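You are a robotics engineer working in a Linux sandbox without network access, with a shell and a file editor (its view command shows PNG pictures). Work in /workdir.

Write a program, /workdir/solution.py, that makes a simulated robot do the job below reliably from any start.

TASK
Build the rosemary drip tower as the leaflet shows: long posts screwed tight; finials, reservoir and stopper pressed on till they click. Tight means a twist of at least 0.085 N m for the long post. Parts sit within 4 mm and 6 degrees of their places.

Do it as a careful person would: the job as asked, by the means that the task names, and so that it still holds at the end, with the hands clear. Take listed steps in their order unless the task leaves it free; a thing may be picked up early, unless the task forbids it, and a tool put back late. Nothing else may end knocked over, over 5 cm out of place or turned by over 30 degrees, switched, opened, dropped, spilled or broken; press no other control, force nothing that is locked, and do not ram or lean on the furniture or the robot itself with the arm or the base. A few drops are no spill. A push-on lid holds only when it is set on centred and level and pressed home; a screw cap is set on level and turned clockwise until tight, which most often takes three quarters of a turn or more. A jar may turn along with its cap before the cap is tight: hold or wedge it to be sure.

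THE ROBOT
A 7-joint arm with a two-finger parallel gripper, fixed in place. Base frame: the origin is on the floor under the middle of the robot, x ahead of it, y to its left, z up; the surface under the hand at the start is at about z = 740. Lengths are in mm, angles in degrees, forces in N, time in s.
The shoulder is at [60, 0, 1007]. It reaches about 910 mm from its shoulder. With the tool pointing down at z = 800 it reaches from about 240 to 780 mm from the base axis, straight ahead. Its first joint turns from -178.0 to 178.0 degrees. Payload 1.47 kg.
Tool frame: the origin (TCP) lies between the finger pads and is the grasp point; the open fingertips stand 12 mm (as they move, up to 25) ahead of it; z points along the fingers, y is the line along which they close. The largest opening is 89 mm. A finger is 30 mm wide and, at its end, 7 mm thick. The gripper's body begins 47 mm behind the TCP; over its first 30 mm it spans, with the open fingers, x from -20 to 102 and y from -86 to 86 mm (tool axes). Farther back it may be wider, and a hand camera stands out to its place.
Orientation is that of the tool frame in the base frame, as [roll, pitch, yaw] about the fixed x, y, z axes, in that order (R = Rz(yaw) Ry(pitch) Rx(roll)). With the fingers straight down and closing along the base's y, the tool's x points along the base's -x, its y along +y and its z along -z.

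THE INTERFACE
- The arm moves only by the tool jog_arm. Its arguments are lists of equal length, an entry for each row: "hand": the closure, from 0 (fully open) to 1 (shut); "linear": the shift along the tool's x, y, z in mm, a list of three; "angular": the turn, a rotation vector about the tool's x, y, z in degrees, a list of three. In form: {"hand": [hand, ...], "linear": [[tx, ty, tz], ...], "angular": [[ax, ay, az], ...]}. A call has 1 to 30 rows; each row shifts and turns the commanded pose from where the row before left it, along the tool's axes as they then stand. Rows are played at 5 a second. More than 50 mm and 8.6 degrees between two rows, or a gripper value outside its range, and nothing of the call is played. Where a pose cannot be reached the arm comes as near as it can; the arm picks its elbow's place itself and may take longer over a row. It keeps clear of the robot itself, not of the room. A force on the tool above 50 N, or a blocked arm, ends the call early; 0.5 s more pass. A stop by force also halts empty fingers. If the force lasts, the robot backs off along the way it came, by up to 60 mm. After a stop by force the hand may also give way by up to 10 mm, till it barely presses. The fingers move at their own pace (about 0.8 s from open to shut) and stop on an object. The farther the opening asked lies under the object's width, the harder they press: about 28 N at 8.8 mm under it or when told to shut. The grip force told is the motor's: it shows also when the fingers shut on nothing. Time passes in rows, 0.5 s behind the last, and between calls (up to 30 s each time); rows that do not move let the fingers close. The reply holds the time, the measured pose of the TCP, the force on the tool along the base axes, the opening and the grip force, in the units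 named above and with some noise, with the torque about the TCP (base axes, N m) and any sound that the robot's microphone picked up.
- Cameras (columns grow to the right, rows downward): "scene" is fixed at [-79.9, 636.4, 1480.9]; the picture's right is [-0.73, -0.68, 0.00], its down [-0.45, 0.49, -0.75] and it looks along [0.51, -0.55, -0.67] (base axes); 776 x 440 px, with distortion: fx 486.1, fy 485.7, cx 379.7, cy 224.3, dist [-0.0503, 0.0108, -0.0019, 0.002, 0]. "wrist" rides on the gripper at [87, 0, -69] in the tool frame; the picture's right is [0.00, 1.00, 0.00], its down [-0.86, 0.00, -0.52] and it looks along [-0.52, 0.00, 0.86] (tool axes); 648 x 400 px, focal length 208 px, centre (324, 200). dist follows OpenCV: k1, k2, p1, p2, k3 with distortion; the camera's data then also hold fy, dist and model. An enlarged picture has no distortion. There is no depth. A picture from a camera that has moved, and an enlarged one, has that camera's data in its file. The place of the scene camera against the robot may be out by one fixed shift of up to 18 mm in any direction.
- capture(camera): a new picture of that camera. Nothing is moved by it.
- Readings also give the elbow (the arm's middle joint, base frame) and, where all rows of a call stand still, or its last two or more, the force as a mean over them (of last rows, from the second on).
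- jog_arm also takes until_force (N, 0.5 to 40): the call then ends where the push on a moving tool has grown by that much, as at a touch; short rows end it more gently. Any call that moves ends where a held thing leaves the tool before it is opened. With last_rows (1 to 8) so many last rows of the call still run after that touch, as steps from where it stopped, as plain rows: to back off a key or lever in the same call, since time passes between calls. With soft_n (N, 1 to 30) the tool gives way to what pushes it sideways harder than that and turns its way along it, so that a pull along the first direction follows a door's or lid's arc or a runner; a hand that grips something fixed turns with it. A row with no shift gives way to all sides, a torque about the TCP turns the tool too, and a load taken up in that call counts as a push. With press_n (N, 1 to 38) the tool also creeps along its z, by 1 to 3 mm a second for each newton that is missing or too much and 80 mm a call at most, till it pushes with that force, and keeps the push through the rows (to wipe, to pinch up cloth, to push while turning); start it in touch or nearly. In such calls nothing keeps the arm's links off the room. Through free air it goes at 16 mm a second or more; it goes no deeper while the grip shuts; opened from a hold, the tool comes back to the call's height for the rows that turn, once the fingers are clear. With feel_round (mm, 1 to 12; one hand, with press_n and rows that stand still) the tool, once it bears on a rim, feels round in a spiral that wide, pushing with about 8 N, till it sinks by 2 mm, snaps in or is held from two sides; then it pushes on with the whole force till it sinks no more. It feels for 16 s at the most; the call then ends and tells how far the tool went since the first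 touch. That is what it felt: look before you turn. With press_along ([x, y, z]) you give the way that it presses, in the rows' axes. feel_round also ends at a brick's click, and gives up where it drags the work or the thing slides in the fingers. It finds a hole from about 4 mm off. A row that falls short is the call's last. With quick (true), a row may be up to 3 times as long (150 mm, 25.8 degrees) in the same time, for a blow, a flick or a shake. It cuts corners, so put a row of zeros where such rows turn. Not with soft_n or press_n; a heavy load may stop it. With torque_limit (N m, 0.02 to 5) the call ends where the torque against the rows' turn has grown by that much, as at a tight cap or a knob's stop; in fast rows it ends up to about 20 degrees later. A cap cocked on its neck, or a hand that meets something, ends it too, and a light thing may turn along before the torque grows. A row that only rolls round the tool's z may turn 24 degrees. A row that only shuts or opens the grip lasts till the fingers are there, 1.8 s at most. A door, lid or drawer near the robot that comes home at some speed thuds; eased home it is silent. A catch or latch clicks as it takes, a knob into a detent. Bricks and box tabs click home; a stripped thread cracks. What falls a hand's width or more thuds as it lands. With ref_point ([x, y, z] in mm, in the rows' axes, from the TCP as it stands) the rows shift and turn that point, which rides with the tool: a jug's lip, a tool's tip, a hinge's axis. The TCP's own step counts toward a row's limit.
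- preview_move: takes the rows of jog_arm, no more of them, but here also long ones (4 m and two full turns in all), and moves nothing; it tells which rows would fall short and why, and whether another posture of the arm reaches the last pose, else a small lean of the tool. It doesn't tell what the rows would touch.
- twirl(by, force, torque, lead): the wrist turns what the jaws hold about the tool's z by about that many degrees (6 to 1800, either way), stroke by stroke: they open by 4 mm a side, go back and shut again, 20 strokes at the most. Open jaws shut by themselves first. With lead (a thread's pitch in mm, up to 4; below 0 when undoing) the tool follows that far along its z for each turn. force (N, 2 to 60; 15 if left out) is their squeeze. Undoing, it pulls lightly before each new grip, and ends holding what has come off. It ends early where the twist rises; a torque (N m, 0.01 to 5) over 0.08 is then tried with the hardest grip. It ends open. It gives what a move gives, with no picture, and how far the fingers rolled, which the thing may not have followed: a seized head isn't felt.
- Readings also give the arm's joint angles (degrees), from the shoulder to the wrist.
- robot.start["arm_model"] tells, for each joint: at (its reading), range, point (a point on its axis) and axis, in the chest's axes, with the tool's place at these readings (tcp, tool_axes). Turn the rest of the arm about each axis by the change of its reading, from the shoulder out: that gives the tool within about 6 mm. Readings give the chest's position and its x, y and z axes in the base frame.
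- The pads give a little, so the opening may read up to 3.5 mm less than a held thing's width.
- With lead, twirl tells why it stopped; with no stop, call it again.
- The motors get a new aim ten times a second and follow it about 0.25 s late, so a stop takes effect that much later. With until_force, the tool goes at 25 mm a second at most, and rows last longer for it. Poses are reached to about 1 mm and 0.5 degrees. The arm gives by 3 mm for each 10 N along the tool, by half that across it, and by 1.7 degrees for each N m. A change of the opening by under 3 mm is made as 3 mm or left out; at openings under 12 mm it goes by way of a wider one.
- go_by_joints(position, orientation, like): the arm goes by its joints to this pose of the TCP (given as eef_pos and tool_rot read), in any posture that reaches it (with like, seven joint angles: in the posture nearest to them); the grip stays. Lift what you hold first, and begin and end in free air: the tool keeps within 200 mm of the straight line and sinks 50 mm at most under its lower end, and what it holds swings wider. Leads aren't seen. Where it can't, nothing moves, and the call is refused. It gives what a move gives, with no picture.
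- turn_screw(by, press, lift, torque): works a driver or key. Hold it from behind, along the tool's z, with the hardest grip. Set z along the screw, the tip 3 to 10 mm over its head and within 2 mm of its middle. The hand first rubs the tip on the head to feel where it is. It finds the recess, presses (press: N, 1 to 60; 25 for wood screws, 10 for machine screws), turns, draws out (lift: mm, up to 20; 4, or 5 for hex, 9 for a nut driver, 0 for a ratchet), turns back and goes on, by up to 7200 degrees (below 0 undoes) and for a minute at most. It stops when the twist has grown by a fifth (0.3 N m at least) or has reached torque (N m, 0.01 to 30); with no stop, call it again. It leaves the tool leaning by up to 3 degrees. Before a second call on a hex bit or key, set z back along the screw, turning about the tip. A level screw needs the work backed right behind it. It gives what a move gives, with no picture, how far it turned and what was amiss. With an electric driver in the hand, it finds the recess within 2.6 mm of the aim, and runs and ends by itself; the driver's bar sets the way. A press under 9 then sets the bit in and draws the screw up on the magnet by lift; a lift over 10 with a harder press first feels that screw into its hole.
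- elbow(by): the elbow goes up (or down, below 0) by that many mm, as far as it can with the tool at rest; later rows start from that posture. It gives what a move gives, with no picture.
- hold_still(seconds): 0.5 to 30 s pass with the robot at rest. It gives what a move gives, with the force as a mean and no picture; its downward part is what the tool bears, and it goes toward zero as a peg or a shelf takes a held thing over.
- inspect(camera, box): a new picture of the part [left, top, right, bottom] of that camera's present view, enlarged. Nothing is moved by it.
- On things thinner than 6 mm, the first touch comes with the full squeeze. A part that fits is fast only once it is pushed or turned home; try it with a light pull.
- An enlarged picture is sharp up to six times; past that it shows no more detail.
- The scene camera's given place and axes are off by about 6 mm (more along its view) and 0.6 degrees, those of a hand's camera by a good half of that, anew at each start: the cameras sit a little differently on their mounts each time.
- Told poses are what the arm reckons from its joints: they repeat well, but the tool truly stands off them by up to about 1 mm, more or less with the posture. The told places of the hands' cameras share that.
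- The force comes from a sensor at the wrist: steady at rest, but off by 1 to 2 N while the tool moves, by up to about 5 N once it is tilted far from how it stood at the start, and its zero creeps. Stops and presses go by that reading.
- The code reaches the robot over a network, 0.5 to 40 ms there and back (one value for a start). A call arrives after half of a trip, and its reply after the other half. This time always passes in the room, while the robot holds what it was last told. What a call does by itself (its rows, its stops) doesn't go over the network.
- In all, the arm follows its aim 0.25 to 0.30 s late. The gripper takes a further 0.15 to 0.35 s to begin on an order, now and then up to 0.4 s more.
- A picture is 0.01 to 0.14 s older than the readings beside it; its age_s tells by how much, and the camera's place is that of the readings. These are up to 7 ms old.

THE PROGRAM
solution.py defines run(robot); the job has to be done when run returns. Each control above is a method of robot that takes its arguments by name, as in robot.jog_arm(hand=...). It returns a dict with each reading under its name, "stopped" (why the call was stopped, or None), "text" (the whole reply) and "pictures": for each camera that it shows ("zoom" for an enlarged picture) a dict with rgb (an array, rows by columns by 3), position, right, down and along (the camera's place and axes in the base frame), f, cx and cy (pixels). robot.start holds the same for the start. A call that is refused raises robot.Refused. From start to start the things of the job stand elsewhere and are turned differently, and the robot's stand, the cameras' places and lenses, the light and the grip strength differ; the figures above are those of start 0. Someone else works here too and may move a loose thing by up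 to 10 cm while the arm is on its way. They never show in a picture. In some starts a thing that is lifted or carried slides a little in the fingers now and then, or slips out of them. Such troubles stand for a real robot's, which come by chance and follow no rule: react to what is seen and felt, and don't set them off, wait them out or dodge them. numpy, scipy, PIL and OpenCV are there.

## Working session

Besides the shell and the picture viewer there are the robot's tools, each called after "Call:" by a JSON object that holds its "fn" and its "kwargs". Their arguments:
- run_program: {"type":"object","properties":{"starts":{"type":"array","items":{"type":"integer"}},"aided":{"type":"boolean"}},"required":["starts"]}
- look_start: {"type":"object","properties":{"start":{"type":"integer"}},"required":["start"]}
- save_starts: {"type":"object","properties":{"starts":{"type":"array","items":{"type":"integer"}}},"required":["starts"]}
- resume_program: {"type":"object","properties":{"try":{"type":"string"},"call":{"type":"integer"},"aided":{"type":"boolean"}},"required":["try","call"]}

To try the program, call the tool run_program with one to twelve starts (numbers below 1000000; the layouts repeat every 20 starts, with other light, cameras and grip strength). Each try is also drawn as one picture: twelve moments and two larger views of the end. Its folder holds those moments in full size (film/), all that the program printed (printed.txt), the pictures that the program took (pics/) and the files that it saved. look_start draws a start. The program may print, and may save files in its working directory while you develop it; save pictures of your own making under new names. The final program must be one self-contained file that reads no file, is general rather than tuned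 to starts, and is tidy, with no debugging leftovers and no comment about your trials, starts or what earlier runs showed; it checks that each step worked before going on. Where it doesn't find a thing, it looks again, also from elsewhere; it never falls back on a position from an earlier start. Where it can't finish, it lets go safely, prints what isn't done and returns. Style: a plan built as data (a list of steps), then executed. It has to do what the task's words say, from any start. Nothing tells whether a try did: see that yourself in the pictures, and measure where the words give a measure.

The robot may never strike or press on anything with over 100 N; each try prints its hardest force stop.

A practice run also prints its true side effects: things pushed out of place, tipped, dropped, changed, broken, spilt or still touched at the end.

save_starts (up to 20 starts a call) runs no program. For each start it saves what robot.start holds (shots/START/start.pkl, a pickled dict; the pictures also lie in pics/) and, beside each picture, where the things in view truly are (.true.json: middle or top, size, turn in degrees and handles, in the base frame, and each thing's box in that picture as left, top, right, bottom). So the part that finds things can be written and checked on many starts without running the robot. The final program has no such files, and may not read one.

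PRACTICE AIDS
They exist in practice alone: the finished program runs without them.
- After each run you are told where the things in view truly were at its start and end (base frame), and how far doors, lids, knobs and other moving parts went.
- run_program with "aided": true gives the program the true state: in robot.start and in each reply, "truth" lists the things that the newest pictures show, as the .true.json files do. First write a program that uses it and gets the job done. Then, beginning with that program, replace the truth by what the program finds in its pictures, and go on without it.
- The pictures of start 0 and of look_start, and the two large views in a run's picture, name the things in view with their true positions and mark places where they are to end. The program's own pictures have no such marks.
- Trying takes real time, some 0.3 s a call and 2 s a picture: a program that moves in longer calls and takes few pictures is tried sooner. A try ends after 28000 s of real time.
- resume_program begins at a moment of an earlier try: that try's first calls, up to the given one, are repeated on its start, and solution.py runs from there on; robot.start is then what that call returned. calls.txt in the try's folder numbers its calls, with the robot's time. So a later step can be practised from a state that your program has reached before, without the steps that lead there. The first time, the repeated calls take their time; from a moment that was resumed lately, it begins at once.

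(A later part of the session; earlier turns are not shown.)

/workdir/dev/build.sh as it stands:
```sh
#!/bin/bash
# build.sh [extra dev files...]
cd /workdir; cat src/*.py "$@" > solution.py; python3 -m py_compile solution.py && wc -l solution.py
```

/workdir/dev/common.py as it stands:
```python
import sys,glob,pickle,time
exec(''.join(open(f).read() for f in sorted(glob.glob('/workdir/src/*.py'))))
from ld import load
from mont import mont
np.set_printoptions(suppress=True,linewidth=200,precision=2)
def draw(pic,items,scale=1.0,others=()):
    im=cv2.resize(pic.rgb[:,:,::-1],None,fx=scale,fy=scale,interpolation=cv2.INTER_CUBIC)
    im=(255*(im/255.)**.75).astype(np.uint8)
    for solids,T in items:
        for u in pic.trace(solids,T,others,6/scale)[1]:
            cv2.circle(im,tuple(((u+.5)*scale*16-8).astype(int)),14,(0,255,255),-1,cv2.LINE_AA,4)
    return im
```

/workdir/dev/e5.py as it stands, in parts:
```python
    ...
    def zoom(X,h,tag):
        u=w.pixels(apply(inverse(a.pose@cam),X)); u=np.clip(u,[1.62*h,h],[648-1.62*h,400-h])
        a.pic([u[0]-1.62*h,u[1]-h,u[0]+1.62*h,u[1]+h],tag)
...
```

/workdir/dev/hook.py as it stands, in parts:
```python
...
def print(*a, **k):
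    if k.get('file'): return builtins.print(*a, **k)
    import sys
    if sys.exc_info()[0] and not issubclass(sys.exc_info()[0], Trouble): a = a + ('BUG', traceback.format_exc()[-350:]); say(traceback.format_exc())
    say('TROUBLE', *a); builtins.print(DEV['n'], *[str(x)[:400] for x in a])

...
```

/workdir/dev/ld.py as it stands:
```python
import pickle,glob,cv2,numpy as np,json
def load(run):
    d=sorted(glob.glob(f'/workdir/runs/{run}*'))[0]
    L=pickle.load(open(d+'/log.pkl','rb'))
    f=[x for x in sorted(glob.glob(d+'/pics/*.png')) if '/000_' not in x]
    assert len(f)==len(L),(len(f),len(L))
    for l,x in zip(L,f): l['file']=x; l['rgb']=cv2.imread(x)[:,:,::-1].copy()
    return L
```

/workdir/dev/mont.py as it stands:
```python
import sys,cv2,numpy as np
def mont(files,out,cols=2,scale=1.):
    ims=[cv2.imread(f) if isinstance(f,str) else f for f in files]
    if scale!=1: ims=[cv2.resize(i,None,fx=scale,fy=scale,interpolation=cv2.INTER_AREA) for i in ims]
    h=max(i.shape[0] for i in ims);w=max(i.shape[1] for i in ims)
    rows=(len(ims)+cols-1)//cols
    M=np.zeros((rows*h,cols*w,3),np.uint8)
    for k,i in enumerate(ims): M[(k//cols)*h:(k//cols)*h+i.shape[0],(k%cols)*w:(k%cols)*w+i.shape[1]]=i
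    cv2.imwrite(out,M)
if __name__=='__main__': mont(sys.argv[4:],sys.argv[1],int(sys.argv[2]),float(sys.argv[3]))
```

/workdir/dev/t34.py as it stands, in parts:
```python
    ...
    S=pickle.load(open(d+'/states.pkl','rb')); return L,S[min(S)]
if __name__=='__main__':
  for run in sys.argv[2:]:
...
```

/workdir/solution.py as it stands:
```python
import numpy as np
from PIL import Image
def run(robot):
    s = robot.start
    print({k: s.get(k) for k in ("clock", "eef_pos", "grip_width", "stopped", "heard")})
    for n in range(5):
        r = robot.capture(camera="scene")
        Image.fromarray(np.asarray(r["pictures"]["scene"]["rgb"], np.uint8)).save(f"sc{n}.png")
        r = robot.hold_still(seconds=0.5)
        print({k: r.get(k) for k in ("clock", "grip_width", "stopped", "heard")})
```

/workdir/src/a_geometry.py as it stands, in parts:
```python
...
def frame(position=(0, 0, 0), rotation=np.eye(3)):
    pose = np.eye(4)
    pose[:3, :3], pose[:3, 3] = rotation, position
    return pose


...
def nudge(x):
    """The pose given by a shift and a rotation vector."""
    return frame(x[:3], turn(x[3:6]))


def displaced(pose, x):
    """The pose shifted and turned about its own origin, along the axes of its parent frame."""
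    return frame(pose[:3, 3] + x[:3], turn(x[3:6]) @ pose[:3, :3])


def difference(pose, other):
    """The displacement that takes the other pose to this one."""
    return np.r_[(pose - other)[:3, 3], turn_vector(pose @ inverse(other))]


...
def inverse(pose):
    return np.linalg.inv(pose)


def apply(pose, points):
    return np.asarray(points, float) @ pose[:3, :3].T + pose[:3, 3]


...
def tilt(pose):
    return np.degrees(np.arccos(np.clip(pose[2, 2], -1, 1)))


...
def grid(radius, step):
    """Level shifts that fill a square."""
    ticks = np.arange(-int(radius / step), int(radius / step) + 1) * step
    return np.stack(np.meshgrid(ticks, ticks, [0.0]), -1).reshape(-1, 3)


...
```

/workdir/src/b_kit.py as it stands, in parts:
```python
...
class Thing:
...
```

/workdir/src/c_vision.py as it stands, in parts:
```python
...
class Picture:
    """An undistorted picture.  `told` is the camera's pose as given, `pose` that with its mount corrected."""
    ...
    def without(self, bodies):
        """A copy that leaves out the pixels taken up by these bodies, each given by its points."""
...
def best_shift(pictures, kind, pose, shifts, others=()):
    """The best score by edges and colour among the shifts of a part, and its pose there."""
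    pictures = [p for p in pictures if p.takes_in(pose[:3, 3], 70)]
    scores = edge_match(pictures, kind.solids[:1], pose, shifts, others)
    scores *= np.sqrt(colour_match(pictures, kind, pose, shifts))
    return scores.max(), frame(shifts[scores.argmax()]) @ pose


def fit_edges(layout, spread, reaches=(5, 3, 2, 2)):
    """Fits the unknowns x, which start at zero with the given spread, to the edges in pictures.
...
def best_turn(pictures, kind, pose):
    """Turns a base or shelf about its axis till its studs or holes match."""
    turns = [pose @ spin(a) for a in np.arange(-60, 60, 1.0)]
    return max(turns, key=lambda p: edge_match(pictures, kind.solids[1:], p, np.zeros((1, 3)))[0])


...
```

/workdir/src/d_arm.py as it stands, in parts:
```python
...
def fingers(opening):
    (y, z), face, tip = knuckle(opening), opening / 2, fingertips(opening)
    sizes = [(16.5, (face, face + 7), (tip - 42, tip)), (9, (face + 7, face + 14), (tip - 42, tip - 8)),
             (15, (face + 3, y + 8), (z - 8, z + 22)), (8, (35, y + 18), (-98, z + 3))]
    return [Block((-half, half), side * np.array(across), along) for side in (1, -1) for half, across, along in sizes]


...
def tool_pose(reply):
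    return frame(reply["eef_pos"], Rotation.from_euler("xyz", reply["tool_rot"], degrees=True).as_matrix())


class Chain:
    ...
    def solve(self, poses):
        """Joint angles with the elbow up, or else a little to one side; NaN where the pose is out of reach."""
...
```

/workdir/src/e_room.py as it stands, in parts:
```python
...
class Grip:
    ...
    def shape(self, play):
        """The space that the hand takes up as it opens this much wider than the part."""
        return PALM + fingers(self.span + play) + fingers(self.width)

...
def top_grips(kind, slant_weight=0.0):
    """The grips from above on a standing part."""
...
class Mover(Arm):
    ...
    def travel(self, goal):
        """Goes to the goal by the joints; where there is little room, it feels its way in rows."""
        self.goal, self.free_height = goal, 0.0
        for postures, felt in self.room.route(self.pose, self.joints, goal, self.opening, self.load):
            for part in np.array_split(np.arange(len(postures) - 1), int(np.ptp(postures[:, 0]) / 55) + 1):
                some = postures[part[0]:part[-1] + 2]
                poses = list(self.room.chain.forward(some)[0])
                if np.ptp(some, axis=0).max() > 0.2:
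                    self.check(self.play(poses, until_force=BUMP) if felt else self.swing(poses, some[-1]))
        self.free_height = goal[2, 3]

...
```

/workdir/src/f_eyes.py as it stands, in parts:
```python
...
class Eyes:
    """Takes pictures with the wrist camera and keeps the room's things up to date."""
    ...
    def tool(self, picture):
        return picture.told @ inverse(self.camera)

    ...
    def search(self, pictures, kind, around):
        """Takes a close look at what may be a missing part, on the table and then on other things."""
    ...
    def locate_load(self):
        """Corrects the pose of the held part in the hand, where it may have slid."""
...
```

Call:
{"fn": "resume_program", "kwargs": {"try": "031_start61", "call": 654, "aided": true}}

```text
start 61: the program ran to its end; ended at 1206 s after 10 calls; force stops 0; side effects: dt tank broken; picture: runs/033_start61/film.png
truly, at the start (base frame, mm): tower base middle [447.0, 407.0, 757.0], turned -33.0 degrees; short post middle [278.0, 596.0, 791.0], turned -16.0 degrees; short post middle [331.0, 582.0, 791.0], turned -16.0 degrees; short post middle [384.0, 567.0, 791.0], turned -16.0 degrees; ring shelf middle [583.0, 264.0, 745.0], turned -36.0 degrees; ring shelf middle [847.0, 222.0, 745.0], turned -127.0 degrees; drip dish middle [182.0, 461.0, 747.0], turned -46.0 degrees; small carafe middle [290.0, 471.0, 773.0], turned -5.0 degrees; infusion cup middle [314.0, 260.0, 770.0], turned 136.0 degrees; steel filter middle [283.0, 341.0, 766.0], turned -134.0 degrees; rosemary pod middle [580.0, 3.0, 769.0], turned -144.0 degrees; spreader lid middle [697.0, 162.0, 748.0], turned 80.0 degrees; drip valve middle [558.0, 90.0, 761.0], turned 32.0 degrees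; long post middle [292.0, 648.0, 810.0], turned -16.0 degrees; finial middle [631.0, 385.0, 751.0], turned -73.0 degrees; long post middle [345.0, 634.0, 810.0], turned -16.0 degrees
truly, at the end (base frame, mm): tower base middle [447.0, 407.0, 757.0], turned -33.0 degrees; short post middle [477.0, 453.0, 923.0], turned -19.0 degrees; short post middle [394.0, 411.0, 923.0], turned -19.0 degrees; ring shelf middle [448.0, 408.0, 873.0], turned -33.0 degrees; ring shelf middle [448.0, 407.0, 953.0], turned -154.0 degrees; drip dish middle [448.0, 408.0, 766.0], turned -64.0 degrees; small carafe middle [447.0, 407.0, 796.0], turned -8.0 degrees; infusion cup middle [447.0, 408.0, 874.0], turned 133.0 degrees; steel filter middle [448.0, 408.0, 888.0], turned -153.0 degrees; drip valve middle [448.0, 407.0, 968.0], turned 58.0 degrees; long post middle [477.0, 453.0, 828.0], turned -80.0 degrees; finial middle [472.0, 360.0, 969.0], turned -122.0 degrees; long post middle [393.0, 410.0, 827.0], turned -63.0 degrees; finial middle [394.0, 411.0, 969.0], turned 30.0 degrees; long post middle [472.0, 359.0, 827.0], turned -32.0 degrees; finial middle [477.0, 453.0, 969.0], turned 160.0 degrees
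{'clock': 1200.0, 'eef_pos': [558.6, 29.5, 864.5], 'grip_width': 48.8, 'stopped': None, 'heard': None}
{'clock': 1201.2, 'grip_width': 0.0, 'stopped': None, 'heard': 'crash'}
{'clock': 1202.4, 'grip_width': 0.0, 'stopped': None, 'heard': None}
{'clock': 1203.7, 'grip_width': 0.0, 'stopped': None, 'heard': None}
{'clock': 1204.9, 'grip_width': 0.0, 'stopped': None, 'heard': None}
{'clock': 1206.1, 'grip_width': 0.0, 'stopped': None, 'heard': None}
```

```bash
cd /workdir/dev && ./build.sh; cd ../runs/033_start61; ls . film; python3 - <<'E'
import cv2,numpy as np
a=cv2.imread('sc0.png');b=cv2.imread('sc4.png')
cv2.imwrite('/tmp/m.png',np.vstack([a,b]))
E
```

```text
2042 solution.py
.:
calls.txt
film
film.png
pics
printed.txt
sc0.png
sc1.png
sc2.png
sc3.png
sc4.png
solution.py

film:
00_0s.png
01_34s.png
02_83s.png
03_183s.png
04_295s.png
05_424s.png
06_525s.png
07_650s.png
08_805s.png
09_1050s.png
10_1201s.png
11_1206s.png
```

View /tmp/m.png

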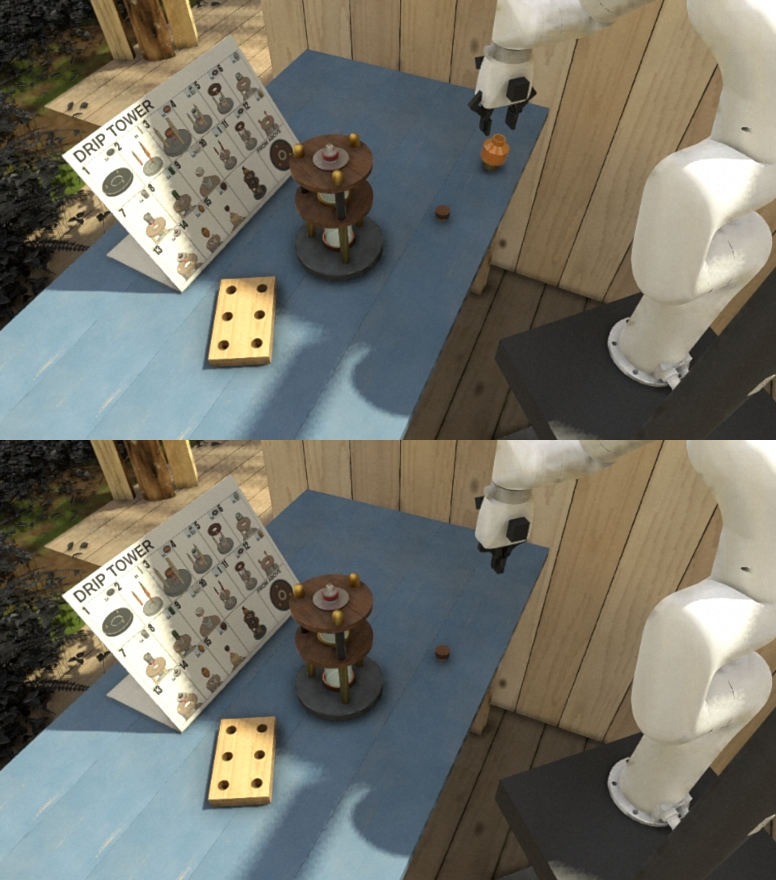

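```bash
cd /workdir/runs/033_start61; python3 - <<'E'
import cv2,numpy as np
ims=[cv2.imread(f) for f in ('sc0.png','sc1.png')]
f=cv2.imread('film/10_1201s.png');print(f.shape)
c=[cv2.resize(i[60:400,400:700],None,fx=1.3,fy=1.3) for i in ims]
f=cv2.resize(f,None,fx=442/f.shape[0],fy=442/f.shape[0])
cv2.imwrite('/tmp/m.png',np.hstack(c+[f[:442]]))
E
cd ..; grep -l "reservoir slipped" */printed.txt; grep -l "crash" */dev.txt | head
```

```text
(400, 640, 3)
026_start15/printed.txt
027_start23/printed.txt
028_start53/printed.txt
029_start47/printed.txt
031_start61/printed.txt
032_start64/printed.txt
```

View /tmp/m.png

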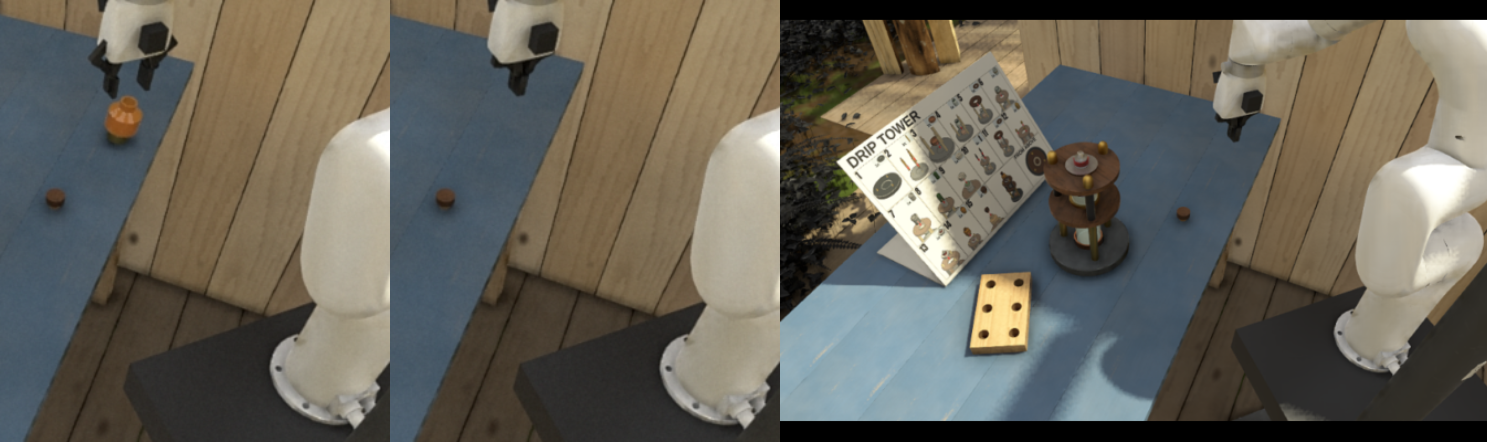

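```bash
cd /workdir/runs; for r in 026_start15 027_start23 028_start53 029_start47 032_start64; do echo "== $r"; grep -B5 -A1 -m1 "reservoir slipped" $r/dev.txt | sed 's/^\[\(...\)[^]]*\]/\1/; s/jog_arm//; s/until_force/uf/' | cut -c1-150; grep "EXAMINE True.*reservoir" $r/dev.txt | cut -c1-150 | head -2; done; cat ../dev/slips.py
```

```text
== 026_start15
509    1  [535.8, 156.3, 848.8] F [0.3, 0.3, -0.3] w 70.0   
510    11 {'uf': 8} [536.2, 155.6, 794.6] F [-0.1, 0.2, -0.1] w 70.0   
511    1  [536.2, 155.7, 794.7] F [0.0, 0.0, 0.1] w 56.0   
512    5  [535.8, 155.4, 863.7] F [0.0, 0.1, -1.4] w 56.0   
513   go_by_joints 0  [536.4, 155.8, 973.3] F [-0.4, -0.4, 0.2] w 26.5 the held thing left the tool; the commanded pose is now the measured one {'hear
513 TROUBLE reservoir: the reservoir slipped from the fingers
514    2  [536.3, 155.9, 973.4] F [-0.4, -0.5, 0.2] w 0.0   
[526 1025.3    99] EXAMINE True 0.84 reservoir [492. 197. 768.] tilt 90 dir 120 ->  [492. 197. 768.] tilt 90 dir 120 
[545 1061.1   108] EXAMINE True 0.85 reservoir [492. 197. 768.] tilt 90 dir 120 ->  [492. 197. 768.] tilt 90 dir 120 
== 027_start23
455    fit fit_loose found 0.85 shift [ 0.24  0.4  -0.01] turn [ 0.   0.  -0.3]
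456    1  [654.3, -10.9, 834.2] F [-0.4, -0.2, -0.2] w 70.0   
457    11 {'uf': 8} [654.5, -10.9, 781.1] F [-0.8, -0.3, -0.1] w 70.0   
458    1  [654.5, -10.9, 781.2] F [-0.6, -0.5, 0.2] w 56.0   
459    5  [654.0, -10.1, 848.4] F [-0.8, -0.5, -0.3] w 0.0 stopped in row 5: the held thing left the tool; the commanded pose is now t  
459 TROUBLE reservoir: the reservoir slipped from the fingers
460    2  [654.0, -10.0, 848.4] F [-0.6, -0.5, -0.2] w 0.0   
[472  942.8    93] EXAMINE True 0.82 reservoir [653.   8. 768.] tilt 90 dir -45 ->  [653.   9. 768.] tilt 90 dir -48 
[511 1015.0   106] EXAMINE True 0.89 reservoir [530. 180. 778.] tilt 0 dir 0 ->  [530. 180. 778.] tilt 0 dir 0 
== 028_start53
525    fit fit_loose found 0.76 shift [-0.01 -0.1  -0.35] turn [0. 0. 0.]
526    1  [561.7, 3.6, 848.9] F [0.3, -0.2, 0.6] w 70.5   
527    11 {'uf': 8} [561.5, 3.1, 794.9] F [0.1, 0.0, 0.5] w 70.5   
528    1  [561.4, 3.0, 794.7] F [0.1, 0.0, 0.6] w 55.1   
529    5  [561.5, 2.8, 864.7] F [-0.1, 0.0, 0.6] w 33.1 stopped in row 5: the held thing left the tool; the commanded pose is now t  
529 TROUBLE reservoir: the reservoir slipped from the fingers
530    2  [561.4, 2.8, 864.4] F [0.1, -0.1, 0.4] w 0.0   
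[547 1169.0   112] EXAMINE True 0.81 reservoir [579.  62. 768.] tilt 90 dir 90 ->  [579.  62. 768.] tilt 90 dir 88 
[575 1230.3   121] EXAMINE True 0.83 reservoir [561.  52. 768.] tilt 90 dir 105 ->  [562.  52. 768.] tilt 90 dir 111 
== 029_start47
658    fit fit_loose found 0.86 shift [-0.04  0.14 -0.04] turn [-0.    0.    0.21]
659    1  [597.9, -7.7, 832.8] F [0.3, 1.7, -0.1] w 70.4   
660    11 {'uf': 8} [597.7, -7.2, 781.8] F [0.3, 1.9, -1.0] w 70.4   
661    1  [597.3, -8.0, 781.9] F [0.4, 1.7, -0.5] w 56.1   
662    5  [597.7, -8.1, 833.1] F [0.4, 1.6, -0.8] w 0.0 stopped in row 4: the held thing left the tool; the commanded pose is now t  
662 TROUBLE reservoir: the reservoir slipped from the fingers
663    2  [597.7, -8.0, 833.3] F [0.5, 1.6, -0.7] w 0.0   
[680 1393.2    65] EXAMINE True 0.82 reservoir [606.  -2. 768.] tilt 90 dir 165 ->  [606.  -2. 768.] tilt 90 dir 169 
== 032_start64
502    fit fit_loose found 0.79 shift [-0.13  0.31 -0.52] turn [0. 0. 0.]
503    1  [416.7, -356.6, 848.8] F [0.1, -0.1, 0.0] w 70.7   
504    11 {'uf': 8} [417.1, -356.7, 794.4] F [0.3, -0.1, 0.1] w 70.7   
505    1  [417.1, -356.7, 794.6] F [0.2, -0.2, 0.4] w 56.0   
506    5  [416.7, -356.6, 855.5] F [0.0, -0.1, -0.1] w 31.2 stopped in row 5: the held thing left the tool; the commanded pose is now t  
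506 TROUBLE reservoir: the reservoir slipped from the fingers
507    2  [416.7, -356.5, 855.4] F [0.2, -0.3, -0.3] w 0.0   
[523 1081.6    75] EXAMINE True 0.87 reservoir [ 417. -356.  778.] tilt 0 dir 0 ->  [ 417. -357.  778.] tilt 0 dir 0 
# slips.py RUNS: where parts fell and where they were found
import glob,sys,re,pickle,numpy as np
for d in sorted(sum([glob.glob(f'/workdir/runs/{r}*') for r in sys.argv[1:]],[])):
    L=open(d+'/dev.txt').read().split('\n')
    base=[l for l in L if 'thing tower base' in l]
    if not base: continue
    b=np.array(re.search(r'base \[(.*?)\]',base[0]).group(1).split(),float)
    for i,l in enumerate(L):
        if 'TROUBLE' in l and 'slipped' in l:
            p=[re.search(r'\[(-?[\d.]+), (-?[\d.]+), (-?[\d.]+)\]',x) for x in L[i-4:i]]; p=np.array([x for x in p if x][-1].groups(),float)
            e=[x for x in L[i:i+400] if 'EXAMINE True' in x][:1]
            m=e and re.search(r'->\s+\[(.*?)\] (tilt \d+)',e[0])
            q=np.array(m.group(1).split(),float) if m else None
            print(d.split('/')[-1],l[1:4],l.split(': the ')[1].split(' slipped')[0].ljust(13),'h%4.0f tower%4.0f'%(p[2]-740,np.hypot(*(p-b)[:2])), '-> moved%4.0f tower%4.0f h%3.0f %s'%(np.hypot(*(q-p)[:2]),np.hypot(*(q-b)[:2]),q[2]-740,m.group(2)) if m else '')
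```

```bash
cd /workdir/runs; for r in 031_start64 031_start67; do cat $r/printed.txt; python3 - $r <<'E'
import sys,glob,os
r=sys.argv[1]
L=[l.split() for l in open(r+'/calls.txt')]
pics=sorted(int(os.path.basename(p)[:3]) for p in glob.glob(r+'/pics/*zoom.png'))
ins=[int(l[0]) for l in L if l[-1]=='inspect']
print(len(pics),len(ins))
for a,b,p,q in zip(ins,ins[1:],pics,pics[1:]):
    if b-a>25: print('calls',a,b,'pics',p,q, 'before',pics[pics.index(p)-2:pics.index(p)],'after',pics[pics.index(q)+1:pics.index(q)+6])
E
done; cat ../dev/t30.py
```

```text
short post 2: the short post doesn't go in
The tower is built.
114 114
calls 148 174 pics 172 200 before [164, 171] after [204, 211, 212, 226, 230]
calls 294 381 pics 325 414 before [316, 324] after [417, 425, 427, 430, 437]
calls 446 501 pics 481 538 before [473, 480] after [542, 549, 550, 562, 576]
short post 1: the short post doesn't go in
The tower is built.
117 117
calls 270 368 pics 300 401 before [291, 299] after [404, 411, 414, 417, 424]
# offline: plans and routes of every step in saved states
from common import *
import common
kinds={k.name:k for k in list(globals().values()) if isinstance(k,Kind)}
for d in sorted(sum([glob.glob(f'/workdir/runs/{r}') for r in sys.argv[1:]],[])):
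    try: S=pickle.load(open(d+'/states.pkl','rb'))
    except Exception: continue
    LEGS,FELT=[],[]
    out=d.split('/')[-1]+':'
    for n in sorted(S):
        st=S[n]; room=Room(Chain(st['start']),st['table']); b=Builder.__new__(Builder); b.room=room; b.built={}
        for k,p,f,name in st['things']:
            room.things.append(Thing(kinds[k],p,f))
            if name: b.built[name]=room.things[-1]
        todo=[s for s in PLAN if s.name not in b.built]
        if not todo: continue
        step=todo[0]
        try: thing=room.nearest(step.kind)
        except Trouble: continue
        seat,lift=b.seat(step),b.hover(step)
        grips=top_grips(step.kind,SLANT_WEIGHTS[step.finish]) if tilt(thing.pose)<45 else []
        c=room.plan_carry(thing,[seat],grips,lift); tag=''
        if c is None:
            kind=thing.kind; goals=[s@kind.stances[0] for s in room.spare_spots(thing)[:4]]
            c=tilt(thing.pose)<45 and room.plan_carry(thing,goals,top_grips(kind))
            if not c and not kind.symmetry: c=room.plan_carry(thing,goals,side_grips(kind,[thing.pose,kind.stances[0]]))
            out+=f' [{step.name} staged {"NONE" if not c else round(c.cost)}]'; continue
        if c.cost>8: out+=f' [{step.name} c{c.cost:.0f}]'
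        pick=raised(thing.pose@c.grip.pose,c.grip.lift(thing)); put=raised(seat@spin(c.turn)@c.grip.pose,lift)
        try:
            r1=room.route(st['aim'],room.chain.solve([st['aim']])[0],pick,c.grip.span+14)
            room.things.remove(thing)
            r2=room.route(pick,room.chain.solve([pick])[0],put,c.grip.width,Thing(thing.kind,inverse(c.grip.pose)))
            LEGS.append(len(r1)+len(r2))
            for tag,r in (('>',r1),('<',r2)):
                for leg,felt in r:
                    P=room.chain.forward(leg)[0]; L=np.linalg.norm(np.diff(P[:,:3,3],axis=0),axis=1).sum()
                    if felt: FELT.append(L)
                    if felt and L>260: out+=f' [{step.name} {tag} felt {L:.0f}]'
        except Trouble as e: out+=f' [{step.name} NOROUTE]'
        if step.finish=='click':
            t=Thing(step.kind,raised(seat,2)); room.things.append(t)
            try: assert room.plan_touch(t,step.kind.crown) is not None
            except AssertionError: out+=f' [{step.name} NOPRESS]'
    print(out,'legs %.1f felt %d %.0f mm'%(np.mean(LEGS),len(FELT),sum(FELT)),flush=True)
```

```bash
cd /workdir/runs; python3 ../dev/mont.py /tmp/m.png 4 0.55 031_start64/pics/{316,324,325,414}_zoom.png 031_start67/pics/{291,299,300,401}_zoom.png 031_start64/pics/{417,425,427,430}_zoom.png 031_start67/pics/{404,411,414,417}_zoom.png; sed -n '290,300p;372,384p' 031_start64/calls.txt | tr '\n' ';'; grep -h "doesn't go in" 03*/printed.txt 028*/printed.txt
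```

```text
290 705.4 s go_by_joints;291 706.8 s go_by_joints;292 707.7 s go_by_joints;293 708.0 s inspect;294 708.7 s inspect;295 709.6 s jog_arm;296 712.3 s jog_arm;297 713.9 s jog_arm;298 715.0 s jog_arm;299 715.9 s jog_arm;300 716.9 s jog_arm;372 796.1 s jog_arm;373 797.1 s jog_arm;374 798.6 s jog_arm;375 799.8 s jog_arm;376 800.7 s jog_arm;377 801.6 s jog_arm;378 802.8 s jog_arm;379 803.7 s jog_arm;380 806.3 s jog_arm;381 806.6 s inspect;382 808.8 s go_by_joints;383 810.8 s jog_arm;384 811.1 s inspect;short post 2: the short post doesn't go in
short post 1: the short post doesn't go in
```

View /tmp/m.png

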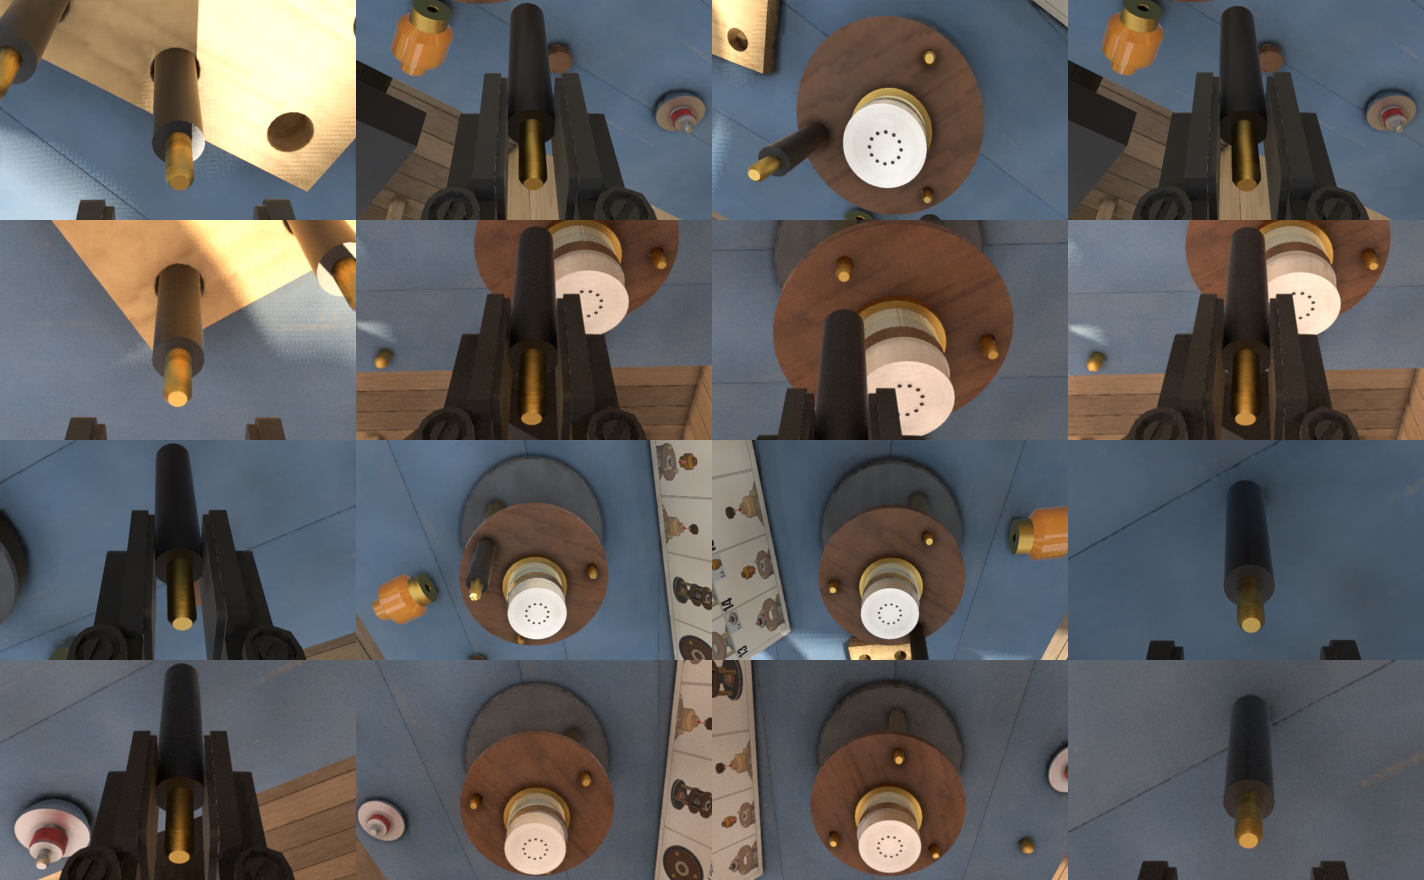

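```bash
cd /workdir; cat dev/common.py; sed -n 1,200p src/c_vision.py
```

```text
import sys,glob,pickle,time
exec(''.join(open(f).read() for f in sorted(glob.glob('/workdir/src/*.py'))))
from ld import load
from mont import mont
np.set_printoptions(suppress=True,linewidth=200,precision=2)
def draw(pic,items,scale=1.0,others=()):
    im=cv2.resize(pic.rgb[:,:,::-1],None,fx=scale,fy=scale,interpolation=cv2.INTER_CUBIC)
    im=(255*(im/255.)**.75).astype(np.uint8)
    for solids,T in items:
        for u in pic.trace(solids,T,others,6/scale)[1]:
            cv2.circle(im,tuple(((u+.5)*scale*16-8).astype(int)),14,(0,255,255),-1,cv2.LINE_AA,4)
    return im
# ---------------------------------------------------------------- pictures

ORIENTATIONS = 12
SEEN = 0.4              # the share of a shape's edges that a picture has to show where it is expected
CLEARLY_SEEN = 0.52     # and where it may be any way round


class Picture:
    """An undistorted picture.  `told` is the camera's pose as given, `pose` that with its mount corrected."""

    def __init__(self, data, mount=np.eye(4)):
        axes = Rotation.from_matrix(np.c_[data["right"], data["down"], data["along"]]).as_matrix()
        self.told = frame(data["position"], axes)
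        self.pose = self.told @ mount
        self.rgb = np.asarray(data["rgb"])
        self.f, self.centre = data["f"], np.array([data["cx"], data["cy"]]) - 0.5
        self.size = np.array(self.rgb.shape[1::-1])
        self.open = np.pad(np.ones(self.size[::-1] - 6, np.uint8), 3)

    def without(self, bodies):
        """A copy that leaves out the pixels taken up by these bodies, each given by its points."""
        other = copy(self)
        other.open = self.open.copy()
        for points in bodies:
            outline = cv2.convexHull(self.pixels(apply(inverse(self.pose), points)).astype(np.int32))
            cv2.fillConvexPoly(other.open, outline, 0)
        return other

    def coarse(self, point, grain):
        """A smaller copy in which a pixel at the point is about this wide."""
        shrink = max(1, round(grain * self.f / np.linalg.norm(point - self.pose[:3, 3])))
        width, height = self.size // shrink
        rgb = cv2.resize(self.rgb[:height * shrink, :width * shrink], (width, height), interpolation=cv2.INTER_AREA)
        (right, down, along, position), (cx, cy) = self.pose[:3].T, (self.centre + 0.5) / shrink
        return Picture(dict(rgb=rgb, position=position, right=right, down=down, along=along,
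                            f=self.f / shrink, cx=cx, cy=cy))

    @cached_property
    def tone(self):
        return cv2.GaussianBlur(np.sqrt(self.rgb.astype(np.float32) + 4), (0, 0), 0.8)

    @cached_property
    def colour(self):
        """Blueness, greenness and lightness against the table, which is the bluest thing in view."""
        r, g, b = np.moveaxis(np.log(cv2.blur(self.rgb.astype(np.float32), (3, 3)) + 6), 2, 0)
        colour = np.dstack([b - r, g - (r + b) / 2, (r + g + b) / 3])
        some = colour[::4, ::4].reshape(-1, 3)
        return colour - np.median(some[some[:, 0] > np.percentile(some[:, 0], 92) - 0.15], axis=0)

    @cached_property
    def response(self):
        """How clear an edge each pixel shows, for each of the orientations."""
        gx, gy = (cv2.Sobel(self.tone, cv2.CV_32F, *d) / 8 for d in ((1, 0), (0, 1)))
        xx, xy, yy = (cv2.GaussianBlur((a * b).sum(2), (0, 0), 0.7) for a, b in ((gx, gx), (gx, gy), (gy, gy)))
        floor = 0.012 + 4 * np.median(xx + yy)
        maps = []
        for a in np.arange(ORIENTATIONS) * np.pi / ORIENTATIONS:
            across = xx * np.cos(a) ** 2 + xy * np.sin(2 * a) + yy * np.sin(a) ** 2
            maps.append((255 * np.maximum(across, 0) / (across + 4 * (xx + yy - across) + floor)).astype(np.uint8))
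        return np.array(maps)

    def pixels(self, points):
        """Where points of the camera's frame show."""
        return self.centre + self.f * points[..., :2] / np.maximum(points[..., 2:], 1)

    def lookup(self, points):
        """Columns and rows of points of the base frame, and which of them are in view."""
        uv = self.pixels(apply(inverse(self.pose), points))
        column, row = np.moveaxis(np.clip(uv + 0.5, 0, self.size - 1).astype(int), -1, 0)
        return column, row, self.open[row, column] > 0

    def takes_in(self, point, margin):
        local = apply(inverse(self.pose), point)
        return (np.abs(self.pixels(local) - self.size / 2) < self.size / 2 + self.f * margin / max(local[2], 1)).all()

    def trace(self, solids, pose, others=(), spacing=5.0):
        """The visible edge points of a shape, their pixels and normals, and the share that is in view."""
        to_camera = inverse(self.pose) @ pose
        eye = inverse(to_camera)[:3, 3]
        edges = [solid.edges(eye, spacing * max(to_camera[2, 3], 60) / self.f) for solid in solids]
        points, tangents = (np.vstack(part) for part in zip(*edges))
        keep = ~np.any([solid.hides(points, eye) for solid in solids], axis=0)
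        points, tangents = points[keep], tangents[keep]
        uv = self.pixels(apply(to_camera, points))
        keep = self.lookup(apply(pose, points))[2]
        for other_solids, other_pose in others:
            relative = inverse(other_pose) @ pose
            for solid in other_solids:
                keep[keep] = ~solid.hides(apply(relative, points[keep]), apply(relative, eye))
        d = self.pixels(apply(to_camera, points[keep] + 0.05 * tangents[keep])) - uv[keep]
        normals = d[:, ::-1] * [1, -1] / (np.linalg.norm(d, axis=1, keepdims=True) + 1e-9)
        return points[keep], uv[keep], normals, keep.sum() / max(len(keep), 1)

    def nearest_edges(self, uv, normals, reach):
        """The offset along each normal of the likeliest edge, and its strength from 0 to 1."""
        if not len(uv):
            return np.zeros(0), np.zeros(0)
        s = np.arange(-reach - 1.5, reach + 1.6, 0.5)
        lines = [uv[:, None] + s[:, None] * normals[:, None] + k * normals[:, None, ::-1] * [1, -1] for k in (-2, 0, 2)]
        tone = sum(cv2.remap(self.tone, line.astype(np.float32), None, cv2.INTER_LINEAR,
                             borderMode=cv2.BORDER_REPLICATE) for line in lines) / 3
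        slope = np.linalg.norm(tone[:, 2:] - tone[:, :-2], axis=2)
        before, here, after = slope[:, :-2], slope[:, 1:-1], slope[:, 2:]
        strength = here ** 2 / (here ** 2 + 0.25 ** 2) * (here > before) * (here >= after)
        best = np.arange(len(uv)), (strength * np.exp(-0.5 * (s[2:-2] / reach) ** 2)).argmax(1)
        fine = (before - after)[best] / np.minimum((before - 2 * here + after)[best], -1e-6)
        return s[best[1] + 2] + 0.25 * np.clip(fine, -1, 1), strength[best]


def score_of(item):
    """Sorts pairs of a score and a find with the best first."""
    return -item[0]


def colour_match(pictures, kind, pose, shifts):
    """How well the part's colour shows, from 0 to 1, with the part moved by each of the shifts."""
    points = apply(pose, kind.patch) + shifts[:, None]
    total, weight = np.zeros(len(shifts)), 0.3
    for picture in pictures:
        column, row, seen = picture.lookup(points)
        off = (((picture.colour[row, column] - kind.colour[0]) / kind.colour[1]) ** 2).sum(-1)
        tinted = picture.colour[row, column, 0] < -0.12
        total = total + (seen * tinted / (1 + (off / 4) ** 2)).mean(1)
        weight = weight + seen.mean(1)
    return total / weight


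def edge_match(pictures, solids, pose, shifts, others=()):
    """How well the shape's edges show, from 0 to 1, with the shape moved by each of the shifts."""
    total, weight = np.zeros(len(shifts)), 0.15
    for picture in pictures:
        points, _, normals, share = picture.trace(solids, pose, others, spacing=4.0)
        if share < 0.1:
            continue
        some = slice(None, None, len(points) // 150 + 1)
        column, row, seen = picture.lookup(apply(pose, points[some]) + shifts[:, None])
        bins = np.round(np.arctan2(normals[some, 1], normals[some, 0]) * ORIENTATIONS / np.pi).astype(int)
        total += share * (picture.response[bins % ORIENTATIONS, row, column] * seen).mean(1) / 255
        weight = weight + share * seen.mean(1)
    return total / weight


def best_shift(pictures, kind, pose, shifts, others=()):
    """The best score by edges and colour among the shifts of a part, and its pose there."""
    pictures = [p for p in pictures if p.takes_in(pose[:3, 3], 70)]
    scores = edge_match(pictures, kind.solids[:1], pose, shifts, others)
    scores *= np.sqrt(colour_match(pictures, kind, pose, shifts))
    return scores.max(), frame(shifts[scores.argmax()]) @ pose


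def fit_edges(layout, spread, reaches=(5, 3, 2, 2)):
    """Fits the unknowns x, which start at zero with the given spread, to the edges in pictures.

    layout(x) lists (picture, camera pose, solids, their pose, what may hide them).
    Returns x and the share of the model's edges that were found.
    """
    spread = np.array(spread, float)
    free = np.flatnonzero(spread)
    x, found = np.zeros(len(spread)), 0.0
    for reach in reaches:
        matches, strengths = [], []
        for picture, camera, solids, pose, others in layout(x):
            picture.pose = camera
            points, uv, normals, _ = picture.trace(solids, pose, others)
            offsets, strength = picture.nearest_edges(uv, normals, reach)
            matches.append((points, normals, (uv * normals).sum(1) + offsets))
            strengths.append(strength)
        strength = np.concatenate(strengths)
        if len(strength) < 12:
            return x, 0.0

        def misses(at):
            return np.concatenate([(picture.pixels(apply(inverse(camera) @ pose, points)) * normals).sum(1) - goal
                                   for (picture, camera, _, pose, _), (points, normals, goal)
                                   in zip(layout(at), matches)])

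        start = misses(x)
        slopes = np.stack([(misses(x + 1e-3 * np.eye(len(x))[i]) - start) / 1e-3 for i in free], 1)
        step = np.zeros(len(free))
        for scale in (1, 1, 0.5, 0.3, 0.25, 0.25):
            weights = strength / (1 + ((start + slopes @ step) / (reach * scale)) ** 2) ** 2 / 4
            step = np.linalg.solve(slopes.T @ (weights[:, None] * slopes) + np.diag(spread[free] ** -2),
                                   -slopes.T @ (weights * start) - x[free] / spread[free] ** 2)
        x[free] += step
        found = (strength * (np.abs(start + slopes @ step) < 1.2)).mean()
    return x, found


def fit_pose(pictures, solids, pose, spread, others=(), reaches=(5, 3, 2, 2), pivot=None):
    """Refines a pose; the spread is that of its shift and turn in the pivot's frame (level, if none is given)."""
    pivot = frame(pose[:3, 3]) if pivot is None else pivot

    def moved(x):
        return pivot @ nudge(x) @ inverse(pivot) @ pose

    x, found = fit_edges(lambda x: [(p, p.pose, solids, moved(x), others) for p in pictures], spread, reaches)
    return moved(x), found


def best_turn(pictures, kind, pose):
```

```bash
cd /workdir/dev; cat > t40.py <<'E'
# offline replay of locate / locate_load on the pictures of a run of the final build
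from common import *
import json,os
from types import SimpleNamespace as NS
def pic(run,n,mount=np.eye(4),cam='zoom'):
    d=json.load(open(f'/workdir/runs/{run}/pics/{n:03d}_{cam}.json')); d['rgb']=cv2.imread(f'/workdir/runs/{run}/pics/{n:03d}_{cam}.png')[:,:,::-1].copy()
    return Picture(d,mount)
def setup(run):
    ns=sorted(int(os.path.basename(p)[:3]) for p in glob.glob(f'/workdir/runs/{run}/pics/*zoom.png'))
    w=pic(run,0,cam='wrist')
    st=pickle.load(open('/workdir/shots/0/start.pkl','rb'))
    camera=inverse(tool_pose(st))@Picture(st['pictures']['wrist']).told
    cal=[pic(run,n) for n in ns[10:17]]
    # the shelf lies where the views meet
    A=np.zeros((3,3));b=np.zeros(3)
    for p in cal:
        d=p.told[:3,:3]@np.r_[(p.size/2-p.centre)/p.f,1]; d/=np.linalg.norm(d); M=np.eye(3)-np.outer(d,d); A+=M;b+=M@p.told[:3,3]
    c=np.linalg.solve(A,b); pose=frame([c[0],c[1],TABLE_TOP])
    pose=best_shift(cal,SHELF,pose,grid(30,2.))[1]; pose=best_turn(cal,SHELF,pose)
    x,found=fit_edges(lambda x:[(p,p.told@nudge(x[:6]),SHELF.solids,displaced(pose,x[6:]),()) for p in cal],[2.5,2.5,2.5,.5,.5,.5,6,6,.3,0,0,3],(24,16,10,6,4,3,2,2))
    print(run,'mount',x[:6],found)
    return camera,nudge(x[:6])
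def replay(run,camera,mount,n,kind,guess):
    e=Eyes.__new__(Eyes); e.camera,e.mount=camera,mount
    grip=top_grips(kind)[0] if guess is None else guess
    p=pic(run,n,mount); tool=e.tool(p)
    e.mover=NS(load=Thing(kind,inverse(grip.pose)),grip=grip,opening=grip.width,pose=tool)
    p=p.without(apply(tool,b.corners) for b in fingers(grip.width))
    e.photograph=lambda pts:p
    before=e.mover.load.pose.copy(); e.locate_load()
    print(n,'tool tilt %.1f'%(180-tilt(tool)),'slide',difference(e.mover.load.pose,before))
    return draw(p,[(kind.solids,tool@e.mover.load.pose)])
if __name__=='__main__':
    ims=[]
    for run,ns in (('031_start64',(324,414,417)),('031_start67',(299,401,404))):
        camera,mount=setup(run)
        for n in ns: ims.append(replay(run,camera,mount,n,SHORT_POST,None)[:,150:500])
    mont(ims,'/tmp/m.png',3,1.)
E
python3 t40.py
```

```text
031_start64 mount [-3.92 -1.25  1.39  0.02 -0.16  0.23] 0.8831934
324 tool tilt 0.2 slide [-0.09  0.34  0.19 -0.2  -0.07 -0.  ]
414 tool tilt 0.4 slide [-0.08 -0.1   0.    0.09  0.12 -0.  ]
417 tool tilt 0.4 slide [-0.51 -0.1  -0.05  0.11 -0.1   0.  ]
031_start67 mount [ 1.74 -2.15  0.21  0.21  0.28 -0.06] 0.8029403
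299 tool tilt 0.2 slide [-0.68  0.21  0.07 -0.11 -0.12 -0.  ]
401 tool tilt 0.6 slide [-0.94 -0.01  0.39  0.06 -0.4   0.  ]
404 tool tilt 0.9 slide [ 0.19 -0.1  -0.19  0.07  0.33 -0.  ]
```

View /tmp/m.png

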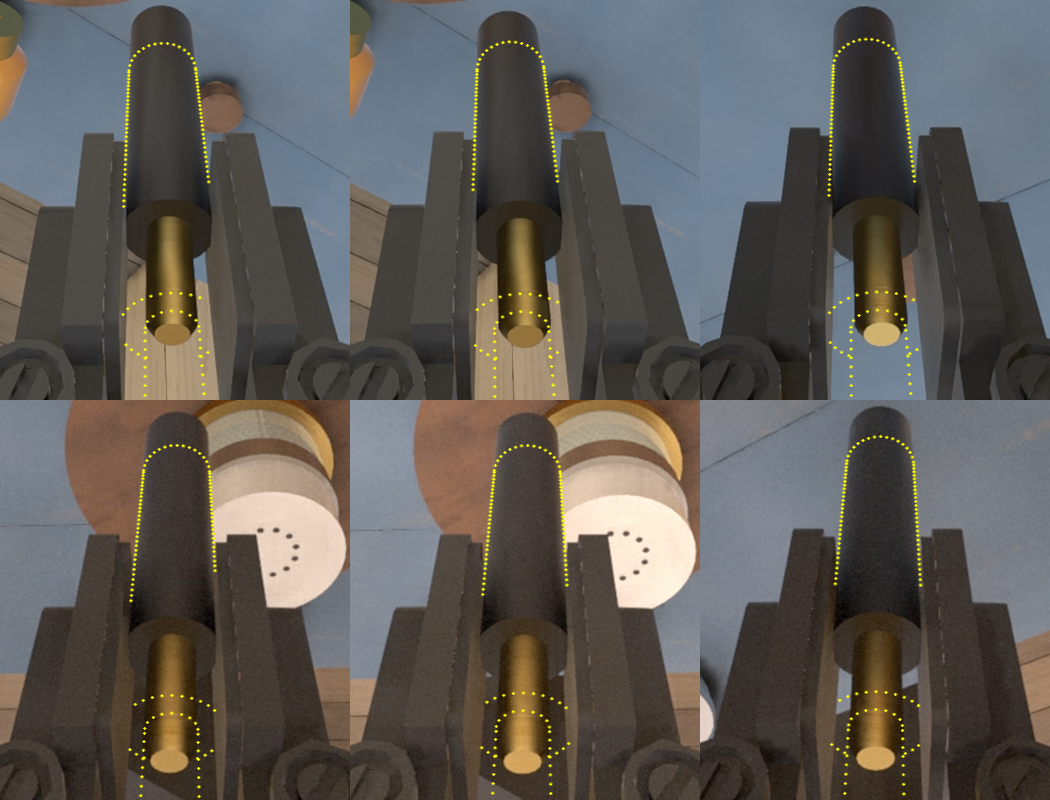

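```bash
cd /workdir/runs; grep -H "LOAD" 02[6-9]_*/dev.txt 03*/dev.txt | awk '{print}' | python3 -c "
import sys,re,numpy as np
for l in sys.stdin:
    v=np.array(re.search(r'LOAD \[(.*?)\]',l).group(1).split(),float)
    if np.abs(v[:3]).max()>3.5 or np.abs(v[3:]).max()>4:
        f=l.split(':')[0]; n=int(re.search(r':\[\s*(\d+)',l).group(1))
        k=[x for x in open(f) if ' plan ' in x and int(x[1:4])<=n][-1]
        print(f[:11],n,v,k.split('plan ')[1].split('(')[0],re.search(r'lean \d+',k).group(0) if 'lean' in k else '')
" | head -70; ls ../dev/t*.py | tr '\n' ' '
```

```text
026_start10 427 [-0.7 -0.3  1.3  0.   4.1  0.1] finial  lean 17
026_start10 430 [-1.  -0.2  1.6  0.   4.4  0.1] finial  lean 17
026_start16 260 [ 2.4 -0.3  4.7 -0.1  1.9 -0. ] steel filter  lean 5
026_start16 263 [ 2.3 -0.3  4.7 -0.1  1.8  0. ] steel filter  lean 5
026_start19 380 [-2.6  0.2  1.2  1.   0.5 -4.2] ring shelf  lean 17
026_start19 383 [-2.6  0.2  1.2  1.   0.4 -4.2] ring shelf  lean 17
026_start7/ 122 [ 1.4 -0.2  6.3 -0.1  3.5  0. ] drip dish  lean 5
026_start7/ 125 [ 1.3 -0.2  6.4 -0.1  3.4  0. ] drip dish  lean 5
027_start12 314 [ -9.7  -0.3  -1.7   0.3 -12.1   0.1] infusion cup  lean 0
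027_start23 324 [ 4.3  0.6  0.5  0.2  1.  -4.5] ring shelf  lean 10
027_start23 327 [ 4.3  0.6  0.6  0.2  1.  -4.5] ring shelf  lean 10
027_start27 433 [-0.4  0.3  0.  -0.  -0.  -4.2] ring shelf  lean 0
027_start27 538 [ 0.  -0.  -0.3  0.2 -0.1  9.2] ring shelf  lean 0
027_start27 541 [-0.  -0.   0.   0.1  0.1 -7.6] ring shelf  lean 0
027_start27 563 [-1.2  0.1 -0.1  0.   0.1  7.5] ring shelf  lean 0
027_start27 566 [-1.2  0.1 -0.1  0.   0.   7.7] ring shelf  lean 0
028_start16 260 [ 2.2 -0.6  3.8  0.1  2.2  0. ] rosemary pod  lean 0
028_start16 263 [ 2.2 -0.6  3.9  0.1  2.2  0. ] rosemary pod  lean 0
028_start30 492 [-2.4  0.1  1.6 -0.   5.9 -0.1] finial  lean 17
028_start43 280 [-0.1 -0.   3.7  0.1  1.  -0. ] spreader lid  lean 0
028_start51 554 [ 3.6 -0.2  3.3  0.   0.1 -0. ] finial  lean 0
029_start47 510 [-3.8  0.9  1.8 -0.7  0.4  3.4] ring shelf  lean 17
029_start47 513 [-3.8  0.1  1.8 -0.7  0.5  3.3] ring shelf  lean 17
030_start50 442 [-0.5  0.   0.5  0.   4.1  0. ] finial  lean 17
030_start57 162 [ 0.6  0.3  2.2  0.6 -0.2 -5.1] ring shelf  lean 0
030_start57 165 [ 0.6 -0.2  2.2  0.6 -0.2 -5.1] ring shelf  lean 0
030_start57 184 [ 0.   0.5  5.6 -0.1 -0.1  0. ] infusion cup  lean 0
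030_start57 187 [ 0.   0.5  5.6 -0.  -0.1  0. ] infusion cup  lean 0
032_start67 89 [ 0.9  0.2  7.6 -0.   4.2  0.1] long post  lean 75
032_start67 191 [ 1.9 -0.1  5.8 -0.2  4.3  0.1] drip dish  lean 5
032_start67 194 [ 2.  -0.1  5.8 -0.2  4.4  0.1] drip dish  lean 5
../dev/t1.py ../dev/t10.py ../dev/t11.py ../dev/t12.py ../dev/t13.py ../dev/t14.py ../dev/t15.py ../dev/t16.py ../dev/t17.py ../dev/t18.py ../dev/t19.py ../dev/t2.py ../dev/t20.py ../dev/t21.py ../dev/t22.py ../dev/t23.py ../dev/t24.py ../dev/t25.py ../dev/t26.py ../dev/t3.py ../dev/t30.py ../dev/t31.py ../dev/t32.py ../dev/t33.py ../dev/t34.py ../dev/t35.py ../dev/t36.py ../dev/t4.py ../dev/t40.py ../dev/t5.py ../dev/t6.py ../dev/t7.py ../dev/t8.py ../dev/t9.py 
```

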